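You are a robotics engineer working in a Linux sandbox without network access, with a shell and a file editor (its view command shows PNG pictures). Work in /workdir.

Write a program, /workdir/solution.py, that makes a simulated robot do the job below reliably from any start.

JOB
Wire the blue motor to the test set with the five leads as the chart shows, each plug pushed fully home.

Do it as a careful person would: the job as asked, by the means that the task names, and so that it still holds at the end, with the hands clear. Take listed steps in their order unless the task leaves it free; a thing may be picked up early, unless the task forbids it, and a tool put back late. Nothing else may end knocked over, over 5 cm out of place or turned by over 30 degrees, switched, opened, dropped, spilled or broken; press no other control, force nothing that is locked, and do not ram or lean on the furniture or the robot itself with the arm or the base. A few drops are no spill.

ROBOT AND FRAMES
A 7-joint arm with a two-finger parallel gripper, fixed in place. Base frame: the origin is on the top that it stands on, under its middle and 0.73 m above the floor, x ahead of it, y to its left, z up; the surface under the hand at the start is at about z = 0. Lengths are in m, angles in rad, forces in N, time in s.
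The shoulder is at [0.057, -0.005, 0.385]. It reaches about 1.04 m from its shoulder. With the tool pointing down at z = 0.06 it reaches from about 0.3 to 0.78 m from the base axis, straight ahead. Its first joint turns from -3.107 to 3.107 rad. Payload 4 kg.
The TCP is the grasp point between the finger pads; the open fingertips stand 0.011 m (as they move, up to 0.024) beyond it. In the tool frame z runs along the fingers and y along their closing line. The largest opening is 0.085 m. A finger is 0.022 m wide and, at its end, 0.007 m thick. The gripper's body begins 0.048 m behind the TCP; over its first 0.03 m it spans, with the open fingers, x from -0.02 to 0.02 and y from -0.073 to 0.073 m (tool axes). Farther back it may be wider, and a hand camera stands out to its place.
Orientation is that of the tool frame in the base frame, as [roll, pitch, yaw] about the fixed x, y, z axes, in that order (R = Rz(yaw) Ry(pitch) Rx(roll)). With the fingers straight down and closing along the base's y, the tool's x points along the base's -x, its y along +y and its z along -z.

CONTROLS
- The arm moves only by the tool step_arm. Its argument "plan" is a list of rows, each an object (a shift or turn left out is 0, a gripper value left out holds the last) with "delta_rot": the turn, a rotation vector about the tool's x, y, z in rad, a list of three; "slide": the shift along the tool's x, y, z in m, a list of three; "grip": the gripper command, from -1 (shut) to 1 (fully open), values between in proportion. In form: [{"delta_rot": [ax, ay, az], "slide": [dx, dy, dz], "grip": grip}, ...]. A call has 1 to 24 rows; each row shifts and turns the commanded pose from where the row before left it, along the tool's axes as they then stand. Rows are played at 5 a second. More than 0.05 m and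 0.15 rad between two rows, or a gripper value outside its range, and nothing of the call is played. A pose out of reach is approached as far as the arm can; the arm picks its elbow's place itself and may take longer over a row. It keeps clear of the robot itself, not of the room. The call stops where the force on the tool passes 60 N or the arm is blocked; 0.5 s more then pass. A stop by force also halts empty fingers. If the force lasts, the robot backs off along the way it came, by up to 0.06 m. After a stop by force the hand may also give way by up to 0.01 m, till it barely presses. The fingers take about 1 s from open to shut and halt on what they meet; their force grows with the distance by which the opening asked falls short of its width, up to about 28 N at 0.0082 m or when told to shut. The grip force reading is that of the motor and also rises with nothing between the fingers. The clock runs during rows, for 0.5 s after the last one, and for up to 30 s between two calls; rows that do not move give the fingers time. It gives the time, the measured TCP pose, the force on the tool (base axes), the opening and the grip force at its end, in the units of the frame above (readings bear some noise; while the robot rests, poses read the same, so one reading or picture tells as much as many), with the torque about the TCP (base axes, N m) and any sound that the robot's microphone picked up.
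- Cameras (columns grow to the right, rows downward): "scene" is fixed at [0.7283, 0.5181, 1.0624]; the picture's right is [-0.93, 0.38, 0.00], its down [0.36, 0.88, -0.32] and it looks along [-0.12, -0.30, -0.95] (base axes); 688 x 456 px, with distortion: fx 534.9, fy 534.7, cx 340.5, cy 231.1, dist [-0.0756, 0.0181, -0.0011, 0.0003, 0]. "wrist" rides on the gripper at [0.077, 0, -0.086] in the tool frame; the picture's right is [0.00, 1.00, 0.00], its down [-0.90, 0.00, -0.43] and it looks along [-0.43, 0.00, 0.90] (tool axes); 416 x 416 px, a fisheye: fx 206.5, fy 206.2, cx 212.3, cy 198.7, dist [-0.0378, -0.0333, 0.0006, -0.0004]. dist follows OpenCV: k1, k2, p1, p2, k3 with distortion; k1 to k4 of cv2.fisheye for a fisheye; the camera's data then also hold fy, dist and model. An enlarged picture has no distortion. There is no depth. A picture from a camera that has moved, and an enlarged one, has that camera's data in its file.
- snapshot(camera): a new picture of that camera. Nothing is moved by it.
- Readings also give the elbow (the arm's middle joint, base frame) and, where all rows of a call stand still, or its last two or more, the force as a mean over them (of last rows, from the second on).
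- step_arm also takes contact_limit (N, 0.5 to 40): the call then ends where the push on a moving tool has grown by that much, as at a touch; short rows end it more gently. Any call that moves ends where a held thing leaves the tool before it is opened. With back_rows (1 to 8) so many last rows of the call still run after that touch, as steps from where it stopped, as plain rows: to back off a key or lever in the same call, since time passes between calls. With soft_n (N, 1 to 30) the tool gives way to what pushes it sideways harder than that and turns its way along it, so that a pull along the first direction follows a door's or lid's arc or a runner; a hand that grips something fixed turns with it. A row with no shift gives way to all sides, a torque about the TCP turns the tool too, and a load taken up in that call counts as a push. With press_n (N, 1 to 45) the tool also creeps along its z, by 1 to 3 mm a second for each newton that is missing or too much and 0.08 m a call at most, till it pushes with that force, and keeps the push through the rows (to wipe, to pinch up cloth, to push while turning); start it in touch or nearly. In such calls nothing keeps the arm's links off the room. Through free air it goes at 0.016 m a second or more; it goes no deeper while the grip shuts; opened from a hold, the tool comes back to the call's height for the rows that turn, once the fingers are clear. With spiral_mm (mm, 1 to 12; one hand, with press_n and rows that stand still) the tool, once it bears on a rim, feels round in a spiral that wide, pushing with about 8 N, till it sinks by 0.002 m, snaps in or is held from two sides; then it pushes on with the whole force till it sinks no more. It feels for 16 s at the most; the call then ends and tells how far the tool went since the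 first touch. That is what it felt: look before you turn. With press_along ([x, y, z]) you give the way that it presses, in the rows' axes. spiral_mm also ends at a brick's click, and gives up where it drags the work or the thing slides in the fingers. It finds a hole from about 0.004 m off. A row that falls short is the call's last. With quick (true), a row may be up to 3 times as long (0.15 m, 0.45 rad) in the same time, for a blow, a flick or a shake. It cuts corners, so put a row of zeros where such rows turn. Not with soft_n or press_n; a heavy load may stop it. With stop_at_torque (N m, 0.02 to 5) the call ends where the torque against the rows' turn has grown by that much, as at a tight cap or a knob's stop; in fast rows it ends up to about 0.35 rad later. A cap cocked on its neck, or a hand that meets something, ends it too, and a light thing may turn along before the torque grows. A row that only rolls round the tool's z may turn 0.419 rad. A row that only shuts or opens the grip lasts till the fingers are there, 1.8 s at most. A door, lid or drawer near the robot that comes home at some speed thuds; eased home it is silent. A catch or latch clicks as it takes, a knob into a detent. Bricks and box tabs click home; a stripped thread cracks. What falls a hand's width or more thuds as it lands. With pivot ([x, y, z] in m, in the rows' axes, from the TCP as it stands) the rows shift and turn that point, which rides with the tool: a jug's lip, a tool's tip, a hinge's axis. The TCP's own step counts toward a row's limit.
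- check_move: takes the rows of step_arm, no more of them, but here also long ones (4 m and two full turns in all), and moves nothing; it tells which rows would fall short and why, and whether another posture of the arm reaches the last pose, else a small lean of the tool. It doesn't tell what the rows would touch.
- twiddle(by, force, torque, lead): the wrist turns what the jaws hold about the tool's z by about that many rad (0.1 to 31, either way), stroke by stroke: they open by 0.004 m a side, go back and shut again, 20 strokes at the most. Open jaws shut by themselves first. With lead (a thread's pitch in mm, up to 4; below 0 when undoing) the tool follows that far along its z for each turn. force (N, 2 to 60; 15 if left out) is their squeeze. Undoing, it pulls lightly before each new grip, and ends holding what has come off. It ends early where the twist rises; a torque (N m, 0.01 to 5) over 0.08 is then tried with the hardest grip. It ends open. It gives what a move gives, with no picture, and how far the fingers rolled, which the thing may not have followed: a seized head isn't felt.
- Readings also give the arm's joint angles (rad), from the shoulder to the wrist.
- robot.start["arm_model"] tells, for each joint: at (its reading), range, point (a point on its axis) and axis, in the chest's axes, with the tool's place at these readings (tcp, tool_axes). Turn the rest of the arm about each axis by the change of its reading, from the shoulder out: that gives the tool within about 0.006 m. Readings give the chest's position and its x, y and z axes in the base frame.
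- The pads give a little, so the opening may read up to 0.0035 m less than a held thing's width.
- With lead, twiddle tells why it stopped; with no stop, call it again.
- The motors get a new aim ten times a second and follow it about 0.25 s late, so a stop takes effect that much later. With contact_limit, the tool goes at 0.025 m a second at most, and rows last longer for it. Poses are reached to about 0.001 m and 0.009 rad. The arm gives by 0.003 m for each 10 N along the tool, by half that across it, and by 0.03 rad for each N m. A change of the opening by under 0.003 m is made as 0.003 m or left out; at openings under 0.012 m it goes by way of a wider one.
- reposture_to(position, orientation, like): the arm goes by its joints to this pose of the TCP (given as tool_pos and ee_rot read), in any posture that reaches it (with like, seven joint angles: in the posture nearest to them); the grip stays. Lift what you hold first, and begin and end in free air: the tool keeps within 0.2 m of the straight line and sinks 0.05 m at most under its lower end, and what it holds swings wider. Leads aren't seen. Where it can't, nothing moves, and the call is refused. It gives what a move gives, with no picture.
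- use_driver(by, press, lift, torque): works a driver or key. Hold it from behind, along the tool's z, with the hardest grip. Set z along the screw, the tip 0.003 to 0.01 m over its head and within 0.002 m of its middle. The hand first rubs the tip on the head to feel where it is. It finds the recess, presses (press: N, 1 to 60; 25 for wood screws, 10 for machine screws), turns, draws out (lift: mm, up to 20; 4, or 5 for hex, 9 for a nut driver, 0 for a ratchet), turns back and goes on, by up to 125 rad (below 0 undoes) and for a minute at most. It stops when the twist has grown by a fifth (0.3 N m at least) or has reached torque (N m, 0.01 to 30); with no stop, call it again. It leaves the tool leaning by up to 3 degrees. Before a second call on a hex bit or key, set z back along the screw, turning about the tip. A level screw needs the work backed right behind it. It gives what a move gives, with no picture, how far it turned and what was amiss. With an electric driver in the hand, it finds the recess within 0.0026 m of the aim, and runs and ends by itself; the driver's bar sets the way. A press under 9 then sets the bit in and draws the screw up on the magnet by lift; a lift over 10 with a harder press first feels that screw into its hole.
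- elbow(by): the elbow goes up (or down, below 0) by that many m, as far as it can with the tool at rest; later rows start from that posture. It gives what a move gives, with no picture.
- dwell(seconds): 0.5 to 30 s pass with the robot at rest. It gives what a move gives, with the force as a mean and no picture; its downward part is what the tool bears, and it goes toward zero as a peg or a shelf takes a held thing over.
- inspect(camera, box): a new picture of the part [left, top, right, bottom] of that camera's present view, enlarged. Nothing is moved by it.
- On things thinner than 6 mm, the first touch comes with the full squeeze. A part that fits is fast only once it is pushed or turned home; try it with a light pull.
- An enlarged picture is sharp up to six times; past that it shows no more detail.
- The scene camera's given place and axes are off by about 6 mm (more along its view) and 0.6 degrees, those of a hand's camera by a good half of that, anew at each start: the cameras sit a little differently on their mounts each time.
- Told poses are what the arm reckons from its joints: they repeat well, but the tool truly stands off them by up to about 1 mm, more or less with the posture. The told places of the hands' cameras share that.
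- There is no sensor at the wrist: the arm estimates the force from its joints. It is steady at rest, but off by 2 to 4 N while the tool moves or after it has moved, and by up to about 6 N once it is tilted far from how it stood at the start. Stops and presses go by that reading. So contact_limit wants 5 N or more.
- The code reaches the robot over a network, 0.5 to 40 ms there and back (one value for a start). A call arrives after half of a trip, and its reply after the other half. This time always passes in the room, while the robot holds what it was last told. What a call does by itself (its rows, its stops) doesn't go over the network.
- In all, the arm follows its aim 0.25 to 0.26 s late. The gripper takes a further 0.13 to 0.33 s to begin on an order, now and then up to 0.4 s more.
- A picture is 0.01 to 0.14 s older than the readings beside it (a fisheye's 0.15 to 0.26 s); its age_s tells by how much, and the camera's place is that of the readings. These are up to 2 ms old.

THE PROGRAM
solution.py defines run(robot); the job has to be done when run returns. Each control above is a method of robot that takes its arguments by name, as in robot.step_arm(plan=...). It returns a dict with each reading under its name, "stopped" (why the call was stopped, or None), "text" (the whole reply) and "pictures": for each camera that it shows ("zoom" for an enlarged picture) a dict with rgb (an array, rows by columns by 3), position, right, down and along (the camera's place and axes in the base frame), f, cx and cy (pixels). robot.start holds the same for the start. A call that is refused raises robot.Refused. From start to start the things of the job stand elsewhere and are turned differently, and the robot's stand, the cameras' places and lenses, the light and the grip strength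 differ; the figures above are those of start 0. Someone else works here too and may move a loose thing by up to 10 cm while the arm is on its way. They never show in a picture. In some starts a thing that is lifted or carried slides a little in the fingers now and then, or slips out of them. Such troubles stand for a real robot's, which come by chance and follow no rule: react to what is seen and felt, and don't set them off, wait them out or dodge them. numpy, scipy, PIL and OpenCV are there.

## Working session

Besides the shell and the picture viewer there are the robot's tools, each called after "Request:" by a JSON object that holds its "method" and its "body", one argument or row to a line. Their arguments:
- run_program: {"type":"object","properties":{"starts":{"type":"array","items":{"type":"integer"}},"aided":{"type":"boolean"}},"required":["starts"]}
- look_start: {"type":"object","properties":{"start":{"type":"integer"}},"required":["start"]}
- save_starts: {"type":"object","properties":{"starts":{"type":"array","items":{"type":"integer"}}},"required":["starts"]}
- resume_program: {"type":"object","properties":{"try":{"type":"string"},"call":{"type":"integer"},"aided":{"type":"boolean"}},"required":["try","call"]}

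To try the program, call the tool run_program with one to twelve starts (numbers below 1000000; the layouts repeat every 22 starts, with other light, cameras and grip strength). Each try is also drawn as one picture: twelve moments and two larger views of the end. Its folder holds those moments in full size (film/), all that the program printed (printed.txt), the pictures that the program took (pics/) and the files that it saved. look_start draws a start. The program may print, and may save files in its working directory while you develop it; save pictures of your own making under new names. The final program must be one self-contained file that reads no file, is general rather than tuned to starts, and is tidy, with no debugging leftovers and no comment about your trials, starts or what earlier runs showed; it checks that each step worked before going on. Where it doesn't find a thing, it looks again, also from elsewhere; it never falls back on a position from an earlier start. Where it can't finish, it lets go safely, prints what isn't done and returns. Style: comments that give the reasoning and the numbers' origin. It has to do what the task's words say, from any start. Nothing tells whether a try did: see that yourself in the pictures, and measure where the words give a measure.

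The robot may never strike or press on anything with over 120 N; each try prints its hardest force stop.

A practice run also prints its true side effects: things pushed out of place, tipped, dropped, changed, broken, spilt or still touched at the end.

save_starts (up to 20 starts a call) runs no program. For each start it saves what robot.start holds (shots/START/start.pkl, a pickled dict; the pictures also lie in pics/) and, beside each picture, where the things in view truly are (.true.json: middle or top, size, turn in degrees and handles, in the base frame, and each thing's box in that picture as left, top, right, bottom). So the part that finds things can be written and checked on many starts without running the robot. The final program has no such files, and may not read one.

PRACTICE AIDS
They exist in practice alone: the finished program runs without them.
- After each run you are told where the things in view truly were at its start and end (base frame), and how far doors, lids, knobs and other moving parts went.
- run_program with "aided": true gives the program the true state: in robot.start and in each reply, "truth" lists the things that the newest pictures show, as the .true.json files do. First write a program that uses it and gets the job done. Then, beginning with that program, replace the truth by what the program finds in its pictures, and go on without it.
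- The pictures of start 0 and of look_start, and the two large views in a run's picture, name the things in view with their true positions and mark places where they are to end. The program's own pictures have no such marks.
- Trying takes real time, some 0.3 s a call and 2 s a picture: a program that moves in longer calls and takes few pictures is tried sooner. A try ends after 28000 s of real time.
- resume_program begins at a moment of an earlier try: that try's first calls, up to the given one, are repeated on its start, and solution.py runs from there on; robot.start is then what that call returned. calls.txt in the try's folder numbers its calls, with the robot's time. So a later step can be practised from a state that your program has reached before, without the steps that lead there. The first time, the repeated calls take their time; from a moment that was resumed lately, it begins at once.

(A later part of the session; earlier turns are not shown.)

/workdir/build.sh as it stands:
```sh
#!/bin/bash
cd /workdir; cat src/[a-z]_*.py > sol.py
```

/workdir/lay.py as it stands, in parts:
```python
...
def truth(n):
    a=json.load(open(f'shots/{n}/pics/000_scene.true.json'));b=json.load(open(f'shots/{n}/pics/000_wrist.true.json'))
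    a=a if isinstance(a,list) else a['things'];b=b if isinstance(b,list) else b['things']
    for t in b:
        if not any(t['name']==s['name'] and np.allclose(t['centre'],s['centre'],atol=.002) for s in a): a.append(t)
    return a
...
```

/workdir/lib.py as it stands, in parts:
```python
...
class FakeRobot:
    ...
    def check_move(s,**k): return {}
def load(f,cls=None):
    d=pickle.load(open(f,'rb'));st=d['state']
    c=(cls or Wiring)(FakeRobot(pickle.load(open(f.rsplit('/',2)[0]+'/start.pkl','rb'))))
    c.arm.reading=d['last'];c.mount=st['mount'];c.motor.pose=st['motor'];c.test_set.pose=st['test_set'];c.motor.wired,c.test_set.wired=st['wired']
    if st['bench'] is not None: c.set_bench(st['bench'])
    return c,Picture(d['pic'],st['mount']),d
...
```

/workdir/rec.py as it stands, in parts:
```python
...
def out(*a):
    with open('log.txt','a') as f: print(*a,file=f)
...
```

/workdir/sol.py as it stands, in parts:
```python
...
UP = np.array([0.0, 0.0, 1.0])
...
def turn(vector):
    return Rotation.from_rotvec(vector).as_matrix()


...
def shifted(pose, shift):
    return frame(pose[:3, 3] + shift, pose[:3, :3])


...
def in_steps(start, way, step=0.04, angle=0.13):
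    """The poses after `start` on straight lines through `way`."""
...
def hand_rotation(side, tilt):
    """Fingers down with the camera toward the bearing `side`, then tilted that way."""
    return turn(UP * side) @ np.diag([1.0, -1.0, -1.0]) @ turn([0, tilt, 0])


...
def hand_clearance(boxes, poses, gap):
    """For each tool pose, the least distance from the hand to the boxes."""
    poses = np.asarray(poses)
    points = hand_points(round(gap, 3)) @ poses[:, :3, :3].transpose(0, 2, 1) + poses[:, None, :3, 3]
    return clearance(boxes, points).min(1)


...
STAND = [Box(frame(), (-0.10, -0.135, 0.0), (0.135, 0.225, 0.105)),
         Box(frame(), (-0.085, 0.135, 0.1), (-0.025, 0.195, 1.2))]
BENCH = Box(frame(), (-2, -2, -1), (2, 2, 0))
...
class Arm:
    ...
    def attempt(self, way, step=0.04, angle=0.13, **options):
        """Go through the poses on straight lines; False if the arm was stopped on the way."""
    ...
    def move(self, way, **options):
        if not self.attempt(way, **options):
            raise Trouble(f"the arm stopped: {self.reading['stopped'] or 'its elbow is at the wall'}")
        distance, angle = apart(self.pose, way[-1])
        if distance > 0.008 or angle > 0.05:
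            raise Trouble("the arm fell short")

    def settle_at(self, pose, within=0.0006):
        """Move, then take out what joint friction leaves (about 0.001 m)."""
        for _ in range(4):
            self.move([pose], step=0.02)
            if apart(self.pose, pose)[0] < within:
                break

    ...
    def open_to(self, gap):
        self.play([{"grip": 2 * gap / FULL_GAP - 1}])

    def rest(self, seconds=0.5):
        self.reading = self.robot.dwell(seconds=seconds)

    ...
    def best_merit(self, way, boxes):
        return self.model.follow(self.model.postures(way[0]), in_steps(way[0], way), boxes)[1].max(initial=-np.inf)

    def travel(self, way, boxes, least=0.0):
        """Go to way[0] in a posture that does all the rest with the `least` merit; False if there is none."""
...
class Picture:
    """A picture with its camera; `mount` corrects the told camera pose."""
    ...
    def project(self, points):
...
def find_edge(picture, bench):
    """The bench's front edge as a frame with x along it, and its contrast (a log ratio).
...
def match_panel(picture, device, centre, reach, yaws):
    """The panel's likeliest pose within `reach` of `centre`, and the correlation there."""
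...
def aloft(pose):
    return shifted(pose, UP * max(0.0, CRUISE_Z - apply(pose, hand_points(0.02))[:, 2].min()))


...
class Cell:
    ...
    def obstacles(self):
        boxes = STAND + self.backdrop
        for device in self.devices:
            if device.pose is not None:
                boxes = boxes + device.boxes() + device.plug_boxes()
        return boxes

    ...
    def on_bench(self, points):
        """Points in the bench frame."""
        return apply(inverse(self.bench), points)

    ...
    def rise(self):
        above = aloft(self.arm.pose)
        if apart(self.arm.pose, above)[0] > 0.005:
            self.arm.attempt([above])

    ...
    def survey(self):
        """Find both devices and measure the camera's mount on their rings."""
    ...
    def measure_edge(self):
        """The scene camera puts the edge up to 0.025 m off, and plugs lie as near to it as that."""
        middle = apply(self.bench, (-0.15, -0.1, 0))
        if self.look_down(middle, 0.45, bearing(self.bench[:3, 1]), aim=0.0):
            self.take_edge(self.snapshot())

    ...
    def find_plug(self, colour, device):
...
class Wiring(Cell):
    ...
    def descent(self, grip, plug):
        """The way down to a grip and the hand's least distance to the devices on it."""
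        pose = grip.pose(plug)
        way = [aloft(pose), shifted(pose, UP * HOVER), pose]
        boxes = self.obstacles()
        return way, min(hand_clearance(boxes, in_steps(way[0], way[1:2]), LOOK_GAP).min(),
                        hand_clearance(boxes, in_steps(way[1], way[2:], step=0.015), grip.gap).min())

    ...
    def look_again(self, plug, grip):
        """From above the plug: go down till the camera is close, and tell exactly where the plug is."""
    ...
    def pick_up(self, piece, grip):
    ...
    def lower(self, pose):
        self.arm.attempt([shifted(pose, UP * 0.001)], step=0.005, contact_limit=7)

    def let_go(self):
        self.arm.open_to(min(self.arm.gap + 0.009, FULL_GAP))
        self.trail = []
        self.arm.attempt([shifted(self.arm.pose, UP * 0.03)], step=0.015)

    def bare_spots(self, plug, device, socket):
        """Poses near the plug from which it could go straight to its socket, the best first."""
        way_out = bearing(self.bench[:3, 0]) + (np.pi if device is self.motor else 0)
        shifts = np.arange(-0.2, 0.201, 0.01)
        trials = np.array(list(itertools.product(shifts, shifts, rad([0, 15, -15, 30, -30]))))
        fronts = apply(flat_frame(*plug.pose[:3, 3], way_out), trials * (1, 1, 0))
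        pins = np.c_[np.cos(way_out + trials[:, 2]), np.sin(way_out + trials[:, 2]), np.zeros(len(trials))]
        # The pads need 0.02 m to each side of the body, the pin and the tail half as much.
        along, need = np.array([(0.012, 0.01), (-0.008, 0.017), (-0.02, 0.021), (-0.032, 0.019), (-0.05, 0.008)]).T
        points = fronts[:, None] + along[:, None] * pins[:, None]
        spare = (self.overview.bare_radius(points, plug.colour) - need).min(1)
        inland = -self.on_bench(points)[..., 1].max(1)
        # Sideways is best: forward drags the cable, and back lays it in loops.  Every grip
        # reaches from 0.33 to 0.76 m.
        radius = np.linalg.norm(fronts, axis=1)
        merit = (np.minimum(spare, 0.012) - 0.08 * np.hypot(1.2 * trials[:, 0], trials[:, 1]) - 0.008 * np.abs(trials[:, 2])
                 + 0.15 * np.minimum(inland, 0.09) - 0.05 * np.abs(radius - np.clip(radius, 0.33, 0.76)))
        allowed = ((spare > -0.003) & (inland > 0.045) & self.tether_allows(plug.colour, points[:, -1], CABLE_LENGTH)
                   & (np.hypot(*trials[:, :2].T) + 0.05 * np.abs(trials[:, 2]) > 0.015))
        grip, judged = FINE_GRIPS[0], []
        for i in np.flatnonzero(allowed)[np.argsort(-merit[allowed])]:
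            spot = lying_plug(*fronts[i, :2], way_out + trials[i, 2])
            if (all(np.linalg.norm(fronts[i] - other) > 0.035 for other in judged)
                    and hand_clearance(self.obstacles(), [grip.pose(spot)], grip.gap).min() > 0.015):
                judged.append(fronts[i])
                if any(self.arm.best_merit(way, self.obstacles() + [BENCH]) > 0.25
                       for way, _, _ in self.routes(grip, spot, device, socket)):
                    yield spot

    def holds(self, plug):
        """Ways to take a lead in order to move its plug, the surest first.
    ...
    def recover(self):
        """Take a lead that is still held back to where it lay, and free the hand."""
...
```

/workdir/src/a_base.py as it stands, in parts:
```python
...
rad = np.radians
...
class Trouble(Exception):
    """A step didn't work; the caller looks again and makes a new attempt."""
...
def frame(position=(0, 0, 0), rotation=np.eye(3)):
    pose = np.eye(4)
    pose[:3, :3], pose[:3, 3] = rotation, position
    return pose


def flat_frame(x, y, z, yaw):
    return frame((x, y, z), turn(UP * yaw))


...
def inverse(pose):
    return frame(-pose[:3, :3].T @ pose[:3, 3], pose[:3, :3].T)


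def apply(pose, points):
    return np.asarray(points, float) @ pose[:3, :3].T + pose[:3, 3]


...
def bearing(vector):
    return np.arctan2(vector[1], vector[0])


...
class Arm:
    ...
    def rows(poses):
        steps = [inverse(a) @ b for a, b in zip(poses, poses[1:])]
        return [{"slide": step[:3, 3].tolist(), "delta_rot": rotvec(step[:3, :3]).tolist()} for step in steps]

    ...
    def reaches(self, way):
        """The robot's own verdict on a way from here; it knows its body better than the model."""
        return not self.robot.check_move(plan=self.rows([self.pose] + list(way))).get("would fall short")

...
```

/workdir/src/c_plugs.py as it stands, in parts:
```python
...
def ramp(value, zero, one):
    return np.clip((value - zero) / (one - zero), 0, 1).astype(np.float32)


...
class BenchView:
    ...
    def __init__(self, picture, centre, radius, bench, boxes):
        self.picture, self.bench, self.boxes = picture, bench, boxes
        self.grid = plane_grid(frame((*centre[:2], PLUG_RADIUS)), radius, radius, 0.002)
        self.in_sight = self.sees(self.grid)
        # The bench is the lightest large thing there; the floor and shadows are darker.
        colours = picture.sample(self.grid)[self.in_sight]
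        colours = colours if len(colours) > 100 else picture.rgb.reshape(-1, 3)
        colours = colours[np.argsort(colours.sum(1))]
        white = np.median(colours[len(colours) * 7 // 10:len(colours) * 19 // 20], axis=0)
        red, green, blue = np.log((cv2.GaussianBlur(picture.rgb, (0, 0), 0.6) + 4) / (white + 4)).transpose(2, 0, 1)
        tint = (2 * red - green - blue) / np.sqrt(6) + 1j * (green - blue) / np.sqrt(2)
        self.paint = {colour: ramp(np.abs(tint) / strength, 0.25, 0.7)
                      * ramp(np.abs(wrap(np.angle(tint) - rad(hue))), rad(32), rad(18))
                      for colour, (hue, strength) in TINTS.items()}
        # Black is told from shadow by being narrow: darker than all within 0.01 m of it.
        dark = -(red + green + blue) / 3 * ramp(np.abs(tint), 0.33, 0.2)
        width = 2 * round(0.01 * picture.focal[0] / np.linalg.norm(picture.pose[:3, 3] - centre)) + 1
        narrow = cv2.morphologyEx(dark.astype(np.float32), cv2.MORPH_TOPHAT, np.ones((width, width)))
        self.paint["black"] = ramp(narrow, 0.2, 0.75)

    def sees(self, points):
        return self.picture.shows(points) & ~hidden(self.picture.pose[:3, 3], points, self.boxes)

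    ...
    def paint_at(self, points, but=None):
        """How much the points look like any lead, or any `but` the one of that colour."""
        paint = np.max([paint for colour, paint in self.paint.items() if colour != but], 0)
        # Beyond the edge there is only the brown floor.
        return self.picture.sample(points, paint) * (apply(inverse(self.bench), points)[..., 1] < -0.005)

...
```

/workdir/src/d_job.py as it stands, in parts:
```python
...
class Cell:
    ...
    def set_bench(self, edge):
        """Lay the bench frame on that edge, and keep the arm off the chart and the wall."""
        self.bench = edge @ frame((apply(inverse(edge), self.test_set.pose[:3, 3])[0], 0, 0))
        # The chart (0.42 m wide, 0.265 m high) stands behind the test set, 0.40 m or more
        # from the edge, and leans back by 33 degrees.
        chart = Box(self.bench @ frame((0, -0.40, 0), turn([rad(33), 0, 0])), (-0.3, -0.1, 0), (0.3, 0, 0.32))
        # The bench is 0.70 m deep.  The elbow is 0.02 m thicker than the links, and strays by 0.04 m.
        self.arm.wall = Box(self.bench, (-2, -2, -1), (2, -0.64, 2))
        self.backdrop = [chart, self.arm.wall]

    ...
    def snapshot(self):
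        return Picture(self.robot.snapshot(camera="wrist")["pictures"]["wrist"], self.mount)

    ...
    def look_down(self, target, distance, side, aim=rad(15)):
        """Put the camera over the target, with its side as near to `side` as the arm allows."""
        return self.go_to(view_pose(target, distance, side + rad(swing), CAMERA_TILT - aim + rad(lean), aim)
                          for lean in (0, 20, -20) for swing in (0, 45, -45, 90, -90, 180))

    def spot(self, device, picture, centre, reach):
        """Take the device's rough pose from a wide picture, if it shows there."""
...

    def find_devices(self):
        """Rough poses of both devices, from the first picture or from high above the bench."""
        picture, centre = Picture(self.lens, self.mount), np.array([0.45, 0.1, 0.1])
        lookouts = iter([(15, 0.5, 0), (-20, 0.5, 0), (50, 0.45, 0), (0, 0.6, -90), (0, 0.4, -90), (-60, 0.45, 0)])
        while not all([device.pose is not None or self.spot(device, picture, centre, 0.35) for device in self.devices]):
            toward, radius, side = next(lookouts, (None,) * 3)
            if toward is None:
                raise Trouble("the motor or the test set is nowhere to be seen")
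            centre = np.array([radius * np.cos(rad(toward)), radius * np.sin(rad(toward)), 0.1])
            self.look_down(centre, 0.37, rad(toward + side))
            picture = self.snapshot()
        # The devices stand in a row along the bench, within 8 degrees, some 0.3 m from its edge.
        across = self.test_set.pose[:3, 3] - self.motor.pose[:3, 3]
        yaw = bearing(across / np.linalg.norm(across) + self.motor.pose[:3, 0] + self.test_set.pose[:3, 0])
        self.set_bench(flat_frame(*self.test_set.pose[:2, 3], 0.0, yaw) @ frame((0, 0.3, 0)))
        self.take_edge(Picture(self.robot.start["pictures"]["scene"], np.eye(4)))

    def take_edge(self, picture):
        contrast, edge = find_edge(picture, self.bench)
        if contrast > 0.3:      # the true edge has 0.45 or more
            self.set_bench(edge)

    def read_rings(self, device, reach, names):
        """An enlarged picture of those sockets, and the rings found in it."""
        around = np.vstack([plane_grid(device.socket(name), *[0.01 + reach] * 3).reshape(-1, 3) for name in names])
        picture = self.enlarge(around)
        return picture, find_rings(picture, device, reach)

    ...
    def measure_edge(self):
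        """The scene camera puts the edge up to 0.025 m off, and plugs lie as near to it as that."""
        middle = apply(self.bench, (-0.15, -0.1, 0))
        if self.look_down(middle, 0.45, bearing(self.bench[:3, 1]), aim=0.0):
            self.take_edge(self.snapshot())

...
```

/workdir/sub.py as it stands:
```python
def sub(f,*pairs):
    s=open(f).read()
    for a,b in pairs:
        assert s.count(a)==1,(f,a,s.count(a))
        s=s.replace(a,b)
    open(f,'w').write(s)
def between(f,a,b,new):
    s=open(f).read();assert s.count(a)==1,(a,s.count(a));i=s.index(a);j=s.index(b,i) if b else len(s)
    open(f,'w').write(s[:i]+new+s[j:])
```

View /workdir/v/m.png

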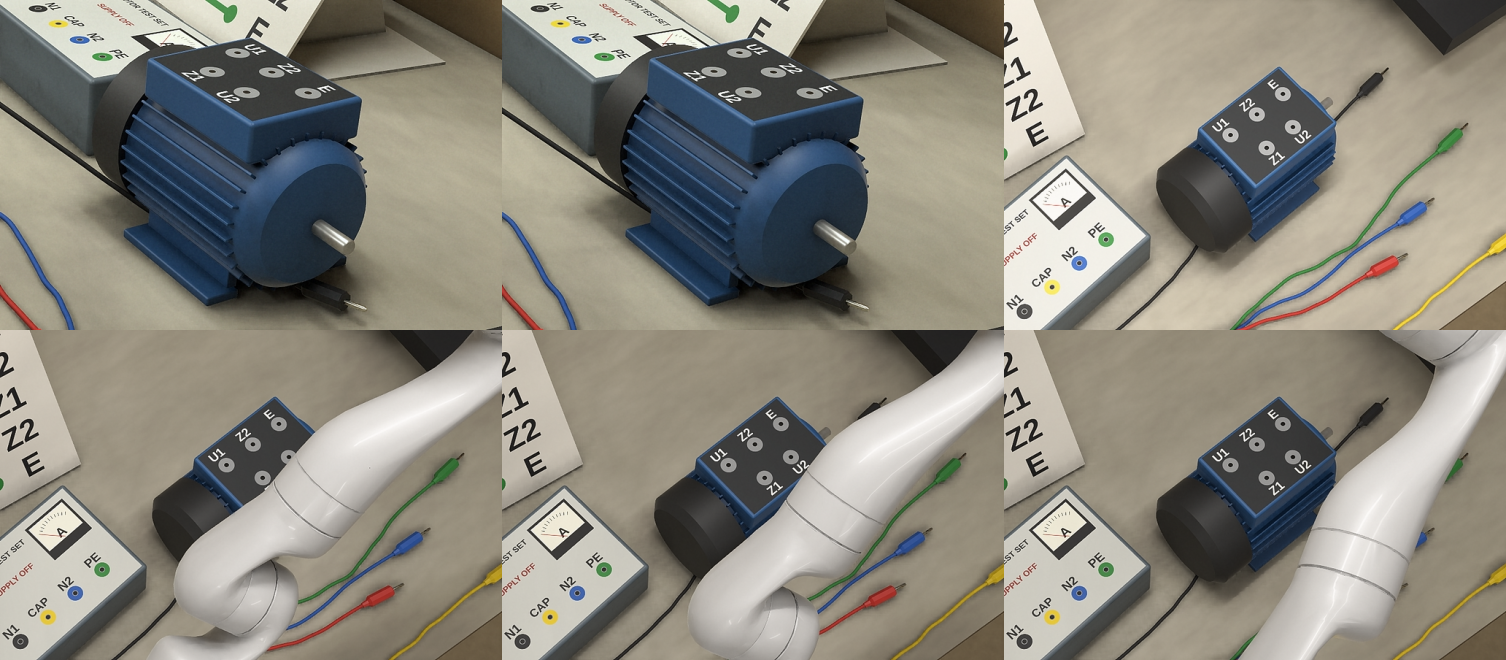

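```bash
cd /workdir; python - <<'E'
from sub import *
sub('src/a_base.py',('''        return not self.robot.check_move(plan=self.rows([self.pose] + list(way))).get("would fall short")''',
'''        return not self.robot.check_move(plan=self.rows([self.pose] + list(way))[:24]).get("would fall short")'''))
sub('src/c_plugs.py',('''        self.paint["black"] = ramp(narrow, 0.2, 0.75)
''','''        self.paint["black"] = ramp(narrow, 0.2, 0.75)
        # The shadow beside a plug is narrow too, but stays under 1.0, where sharp black has 1.3 or more.
        self.solid = dict(self.paint, black=self.paint["black"] * ramp(dark, 0.9, 1.25))
'''),('''for colour, paint in self.paint.items() if colour != but], 0)''','''for colour, paint in self.solid.items() if colour != but], 0)'''))
between('src/d_job.py','    def find_devices(self):','    def take_edge(self','''    def find_devices(self):
        """Rough poses of both devices, from the first pictures or from high above the bench."""
        scene, ahead = Picture(self.robot.start["pictures"]["scene"], np.eye(4)), np.array([0.45, 0.1, 0.1])
        for device in self.devices:
            any(self.spot(device, picture, ahead, 0.4) for picture in (Picture(self.lens, self.mount), scene))
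        # Until a device has told where the wall is, the hand only looks to the left, away from it.
        for toward, radius in ((15, 0.5), (40, 0.45), (10, 0.35), (25, 0.65), (60, 0.4)):
            found = [device for device in self.devices if device.pose is not None]
            centre = np.array([radius * np.cos(rad(toward)), radius * np.sin(rad(toward)), 0.1])
            if found:
                # The devices stand in a row, 0.28 m apart and some 0.3 m from the edge; the motor is on the near side.
                along = sum(device.pose[:3, 0] for device in found)
                level = found[-1].pose @ frame((0.28 * (found[-1] is self.motor), 0, 0))
                self.take_edge(scene, flat_frame(*level[:2, 3], 0.0, bearing(along)) @ frame((0, 0.3, 0)))
                if len(found) == 2:
                    return
                centre = apply(self.bench, (-0.28 * (self.motor.pose is None), -0.2, 0.1)) + 0.2 * (centre - ahead)
            self.look_down(centre, 0.37, bearing(centre))
            picture = self.snapshot()
            for device in self.devices:
                if device.pose is None:
                    self.spot(device, picture, centre, 0.35)
        raise Trouble("the motor or the test set is nowhere to be seen")

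''')
between('src/d_job.py','    def take_edge(self','    def read_rings','''    def take_edge(self, picture, guess):
        contrast, edge = find_edge(picture, guess)
        edge = edge if contrast > 0.3 else guess      # the true edge has 0.45 or more
        self.set_bench(edge @ frame((apply(inverse(edge), guess[:3, 3])[0], 0, 0)))

''')
sub('src/d_job.py',('self.take_edge(self.snapshot())','self.take_edge(self.snapshot(), self.bench)'),
('''        self.bench = edge @ frame((apply(inverse(edge), self.test_set.pose[:3, 3])[0], 0, 0))
''','''        self.bench = edge
'''))
E
./build.sh; cat > t.py <<'E'
from lay import *
for n in range(40):
    st=pickle.load(open(f'shots/{n}/start.pkl','rb'));c=Wiring(FakeRobot(st));T=truth(n);r=f'{n} '
    t0=time.time()
    for dev,name in zip(c.devices,('blue motor','motor test set')):
        tr=[t['centre'] for t in T if t['name']==name]
        for cam in('wrist','scene'):
            sc,pose=match_panel(Picture(st['pictures'][cam],np.eye(4)),dev,np.array([.45,.1,.1]),.4,rad(np.arange(-180,180,6)))
            r+=f' {sc:.2f}'+(f'({100*np.linalg.norm(pose[:2,3]-tr[0][:2]):.0f},{np.degrees(bearing(pose[:3,0])):.0f})' if tr else '(?)')
        r+=' |'
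    print(r,end='\n' if n%2 else '   ')
print(time.time()-t0)
E
python t.py
```

```text
0  0.71(0,-18) 0.68(0,-18) | 0.69(?) 0.64(?) |   1  0.61(1,-24) 0.57(0,-24) | 0.69(?) 0.80(?) |
2  0.41(5,-54) 0.65(1,-12) | 0.35(?) 0.85(?) |   3  0.71(0,0) 0.60(3,0) | 0.63(?) 0.64(?) |
4  0.70(0,18) 0.65(2,18) | 0.73(?) 0.84(?) |   5  0.31(26,-48) 0.55(4,-36) | 0.66(?) 0.66(?) |
6  0.68(?) 0.62(?) | 0.42(?) 0.73(?) |   7  0.60(1,0) 0.64(1,0) | 0.34(?) 0.79(?) |
8  0.67(?) 0.65(?) | 0.58(?) 0.79(?) |   9  0.70(1,12) 0.64(2,12) | 0.32(?) 0.69(?) |
10  0.73(0,6) 0.75(2,6) | 0.67(?) 0.69(?) |   11  0.68(?) 0.69(?) | 0.51(?) 0.79(?) |
12  0.71(0,-12) 0.67(1,-12) | 0.41(?) 0.73(?) |   13  0.69(1,0) 0.62(3,0) | 0.33(?) 0.79(?) |
14  0.42(?) 0.67(?) | 0.76(0,-12) 0.86(2,-12) |   15  0.66(0,0) 0.62(1,0) | 0.31(?) 0.50(?) |
16  0.64(1,-6) 0.61(3,-6) | 0.33(?) 0.82(?) |   17  0.68(1,6) 0.58(1,6) | 0.80(?) 0.77(?) |
18  0.70(0,-6) 0.62(3,-6) | 0.78(?) 0.84(?) |   19  0.70(1,-6) 0.63(3,-6) | 0.68(?) 0.54(?) |
20  0.70(?) 0.62(?) | 0.70(?) 0.84(?) |   21  0.72(0,-12) 0.61(2,-12) | 0.71(?) 0.71(?) |
22  0.72(0,-18) 0.61(2,-18) | 0.72(?) 0.70(?) |   23  0.68(0,-24) 0.62(2,-24) | 0.51(?) 0.78(?) |
24  0.65(0,-12) 0.35(4,-126) | 0.40(?) 0.81(?) |   25  0.39(?) 0.66(?) | 0.58(?) 0.70(?) |
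26  0.58(1,18) 0.75(0,18) | 0.50(?) 0.84(?) |   27  0.72(1,-36) 0.70(1,-36) | 0.69(?) 0.74(?) |
28  0.74(1,-6) 0.73(1,-6) | 0.74(?) 0.76(?) |   29  0.28(?) 0.64(?) | 0.78(0,6) 0.83(1,6) |
30  0.67(?) 0.64(?) | 0.77(?) 0.82(?) |   31  0.70(0,12) 0.60(2,12) | 0.66(?) 0.60(?) |
32  0.41(0,6) 0.74(1,6) | 0.38(?) 0.67(?) |   33  0.65(1,-12) 0.60(2,-12) | 0.33(?) 0.64(?) |
34  0.68(?) 0.72(?) | 0.45(?) 0.82(?) |   35  0.64(?) 0.70(?) | 0.40(?) 0.81(?) |
36  0.67(1,-6) 0.75(1,-6) | 0.36(?) 0.84(?) |   37  0.74(1,0) 0.63(0,0) | 0.35(?) 0.70(?) |
38  0.54(?) 0.67(?) | 0.62(?) 0.83(?) |   39  0.70(0,6) 0.64(2,6) | 0.39(?) 0.75(?) |
7.063893556594849
```

```bash
cd /workdir; python - <<'E'
from sub import *
between('src/d_job.py','    def find_devices(self):','    def take_edge(self','''    def first_views(self):
        """The pictures of the start, then new ones toward the left, away from the wall."""
        yield from (Picture(self.robot.start["pictures"][camera], np.eye(4)) for camera in ("scene", "wrist"))
        for toward, radius in ((15, 0.5), (40, 0.45), (15, 0.35), (25, 0.65)):
            self.look_down(apply(flat_frame(0, 0, 0.1, rad(toward)), (radius, 0, 0)), 0.37, rad(toward))
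            yield self.snapshot()

    def find_devices(self):
        """Rough poses of the bench's edge and of both devices."""
        for count, picture in enumerate(self.first_views()):
            found = [device for device in self.devices
                     if device.pose is not None or self.spot(device, picture, np.array([0.45, 0.1, 0.1]), 0.4)]
            if len(found) == 2 or found and count:
                break
        else:
            raise Trouble("neither the motor nor the test set is to be seen")
        # They stand in a row along the bench, 0.28 m apart and some 0.3 m from its edge.
        row = flat_frame(*found[-1].pose[:2, 3], 0.0, bearing(sum(device.pose[:3, 0] for device in found)))
        row = row @ frame((0.28 * (found[-1] is self.motor), 0, 0))
        if len(found) == 2:
            row = flat_frame(*row[:3, 3], bearing(self.test_set.pose[:3, 3] - self.motor.pose[:3, 3] + 0.4 * row[:3, 0]))
        self.take_edge(Picture(self.robot.start["pictures"]["scene"], np.eye(4)), row @ frame((0, 0.3, 0)))
        for device in self.devices:
            if device.pose is None:
                device.pose = row @ frame((-0.28 * (device is self.motor), 0, device.height))
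            self.locate(device)

    def locate(self, device):
        """Look from above for a device within 0.15 m of where it is thought to be."""
        for u, v, side in ((0, 0, 0), (0, 0.05, -90), (0.08, 0.05, 45), (-0.08, 0.05, -45)):
            if (self.look_down(apply(device.pose, (u, v, 0)), 0.3, bearing(self.bench[:3, 0]) + rad(side))
                    and self.spot(device, self.snapshot(), device.pose[:3, 3], 0.15)):
                return
        raise Trouble(f"the {device.name} is not to be seen")

''')
sub('src/e_job.py',('''        allowed = ((spare > -0.003) & (inland > 0.045) &''','''        # A lead that is loose at both ends may slide off the bench if its slack bulges over the edge.
        is_fast = any(plug.colour in each.wired.values() for each in self.devices)
        slack = 0.2 if is_fast else -self.on_bench(plug.middle)[1] - 0.02
        allowed = ((spare > -0.003) & (inland > 0.045) & (trials[:, 0] > -slack) &'''))
E
grep -n "allowed = " -A2 src/e_job.py
cat > trap.py <<'E'
from sol import *
from rec import out
def shot(c,dev,half=.2):
    p=Picture(c.robot.start['pictures']['scene'],np.eye(4))
    px=p.project(apply(dev.pose,[(x,y,z) for x in(-half,half) for y in(-.14,.14) for z in(-dev.height,0)]))
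    lo=np.maximum(px.min(0),0);hi=np.minimum(px.max(0),(687,455))
    c.robot.inspect(camera='scene',box=np.r_[lo,hi].astype(int).tolist())
def about(pose,point,vec):
    return pose@frame(point)@frame(rotation=turn(vec))@frame(-np.array(point))@inverse(pose)
def shaft_ways(c,roll,swing,pitch=rad(14)):
    M=c.motor.pose
    R=turn(M[:3,0]*roll)@hand_rotation(bearing(-M[:3,0]),0)
    g=frame(apply(M,(-.099,0,-.0785))-R@(0,0,.006),R)
    foot=(.052,0,-.138);heel=(.105,0,-.133)
    def at(p,s):
        A=about(M,foot,(0,min(p,rad(5.4)),0));M1=A@M
        B=about(M1,heel,(0,max(0,p-rad(5.4)),0));H=apply(M1,heel)
        return about(frame(),H,UP*s)@B@A@g
    up=[at(p,0) for p in np.linspace(0,pitch,6)[1:]]
    sw=[at(pitch,s) for s in np.linspace(0,swing,6)[1:]]
    dn=[at(p,swing) for p in np.linspace(pitch,0,6)[1:]]
    P=apply(about(frame(),apply(M,heel),UP*swing)@M,(.034,0,0))
    back=[about(frame(),P,-UP*s)@dn[-1] for s in np.linspace(0,swing,6)[1:]]
    return g,up,sw,dn,back
def finish(c,dev):
    c.rise();c.look_down(dev.pose[:3,3]+c.bench[:3,1]*.1,.35,bearing(c.bench[:3,1]));c.snapshot();shot(c,dev,.3)
def lift(c,roll,swing):
    arm=c.arm;g,up,sw,dn,back=shaft_ways(c,roll,swing)
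    way=[aloft(g),g]+up+sw+dn+back
    ok=arm.travel(way,STAND+c.backdrop+[BENCH]);out('DBG travel',ok)
    if not ok: return
    arm.open_to(.03);arm.move([shifted(g,UP*.04)]);arm.rest();c.snapshot()
    arm.attempt([g],step=.005,contact_limit=10);arm.settle_at(g);arm.open_to(0);arm.rest()
    for name,w in(('up',up),('swing',sw),('down',dn),('back',back)):
        for p in w:
            ok=arm.attempt([p],step=.004,angle=.03)
            out('DBG',name,'' if ok else 'STOP',np.round((arm.pose[:3,3]-p[:3,3])*1000).astype(int),np.round(arm.force).astype(int),round(arm.gap*1000,1))
            if not ok or arm.gap<.008: break
        shot(c,c.motor)
        if not ok or arm.gap<.008: break
    c.let_go();finish(c,c.motor)
def haul(c,plug,dev,pts,limit,lay=False):
    """pts: where the held plug goes, in dev's frame at bench level"""
    arm=c.arm;T=dev.pose@frame((0,0,-dev.height))
    for grip,piece,back in itertools.islice(c.holds(plug),30):
        down=c.descent(grip,piece.pose)[0];g=down[-1];off=g[:3,3]-piece.pose[:3,3]
        for yaw in ((0,) if lay else (0,-40,40,-80,80)):
            R=turn(UP*rad(yaw))
            way=[shifted(g,UP*.03)]+[frame(apply(T,p)+R@off,R@g[:3,:3]) for p in pts]
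            if hand_clearance(c.obstacles(),in_steps(way[0],way),.013).min()>.003 and arm.best_merit(down+way,c.obstacles()+[BENCH])>.1 and arm.travel(down+way,c.obstacles()+[BENCH]): break
        else: continue
        break
    else:
        out('DBG no haul');return False
    out('DBG hold',vars(grip).values(),back,yaw)
    c.pick_up((piece if back else c.look_again(plug,grip)).pose,grip);c.trail+=way
    if lay:
        arm.attempt(way[:-1],step=.01,contact_limit=15);c.lower(way[-1]);c.let_go();return True
    k=0
    for p in in_steps(arm.pose,way,step=.02,angle=.2):
        ok=arm.attempt([p],step=.005);F=np.linalg.norm(arm.force)
        if F>5: out('DBG pull',(apply(inverse(T),arm.pose[:3,3]-R@off)*100).round().astype(int),int(F),round(arm.gap*1000,1));k+=1
        if F>5 and k%2: shot(c,dev,.3)
        if not ok or F>limit or arm.gap<.002: break
    out('DBG ended',ok,int(F),arm.gap)
    shot(c,dev,.3);c.recover();return True
def go(c,n):
    c.survey();c.measure_edge()
    if n%22==13:
        shot(c,c.test_set,.3)
        near=n in(35,57)
        plug=c.find_plug('black',c.motor if near else c.test_set)
        pts={35:[(-.2,.16,.08),(-.11,.14,.18),(-.02,.17,.3),(.03,.2,.48)],57:[(-.2,.2,.06),(-.08,.22,.12),(.02,.25,.2),(.0,.28,.4)],
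             79:[(.18,.03,.05),(.16,.1,.12),(.1,.17,.2),(.0,.2,.4)]}[n]
        haul(c,plug,c.test_set,pts,34);finish(c,c.test_set)
    elif n in(29,32,54,37): lift(c,0 if n==32 else rad(-45),rad(35))
    else:
        shot(c,c.motor)
        plug=c.find_plug('black',c.motor);u=apply(inverse(c.motor.pose),plug.pose[:3,3])
        out('DBG near plug',u.round(3))
        haul(c,plug,c.motor,[(u[0]+.01,.09,.025),(u[0]+.005,.08,.0065)],20,lay=True);c.rise()
        plug=c.find_plug('black',c.test_set);shot(c,c.motor)
        haul(c,plug,c.motor,[(.42,.14,.1),(.42,.22,.25),(.42,.26,.42)],22);finish(c,c.motor)
E
sed -i 's/(trials\[:, 0\] > -slack) & self.tether/(trials[:, 0] > -slack)\n                   \& self.tether/' src/e_job.py; ./build.sh; python -c "import exp,trap"
```

```text
223:        allowed = ((spare > -0.003) & (inland > 0.045) & (trials[:, 0] > -slack) & self.tether_allows(plug.colour, points[:, -1], CABLE_LENGTH)
224-                   & (np.hypot(*trials[:, :2].T) + 0.05 * np.abs(trials[:, 2]) > 0.015))
225-        grip, judged = FINE_GRIPS[0], []
```

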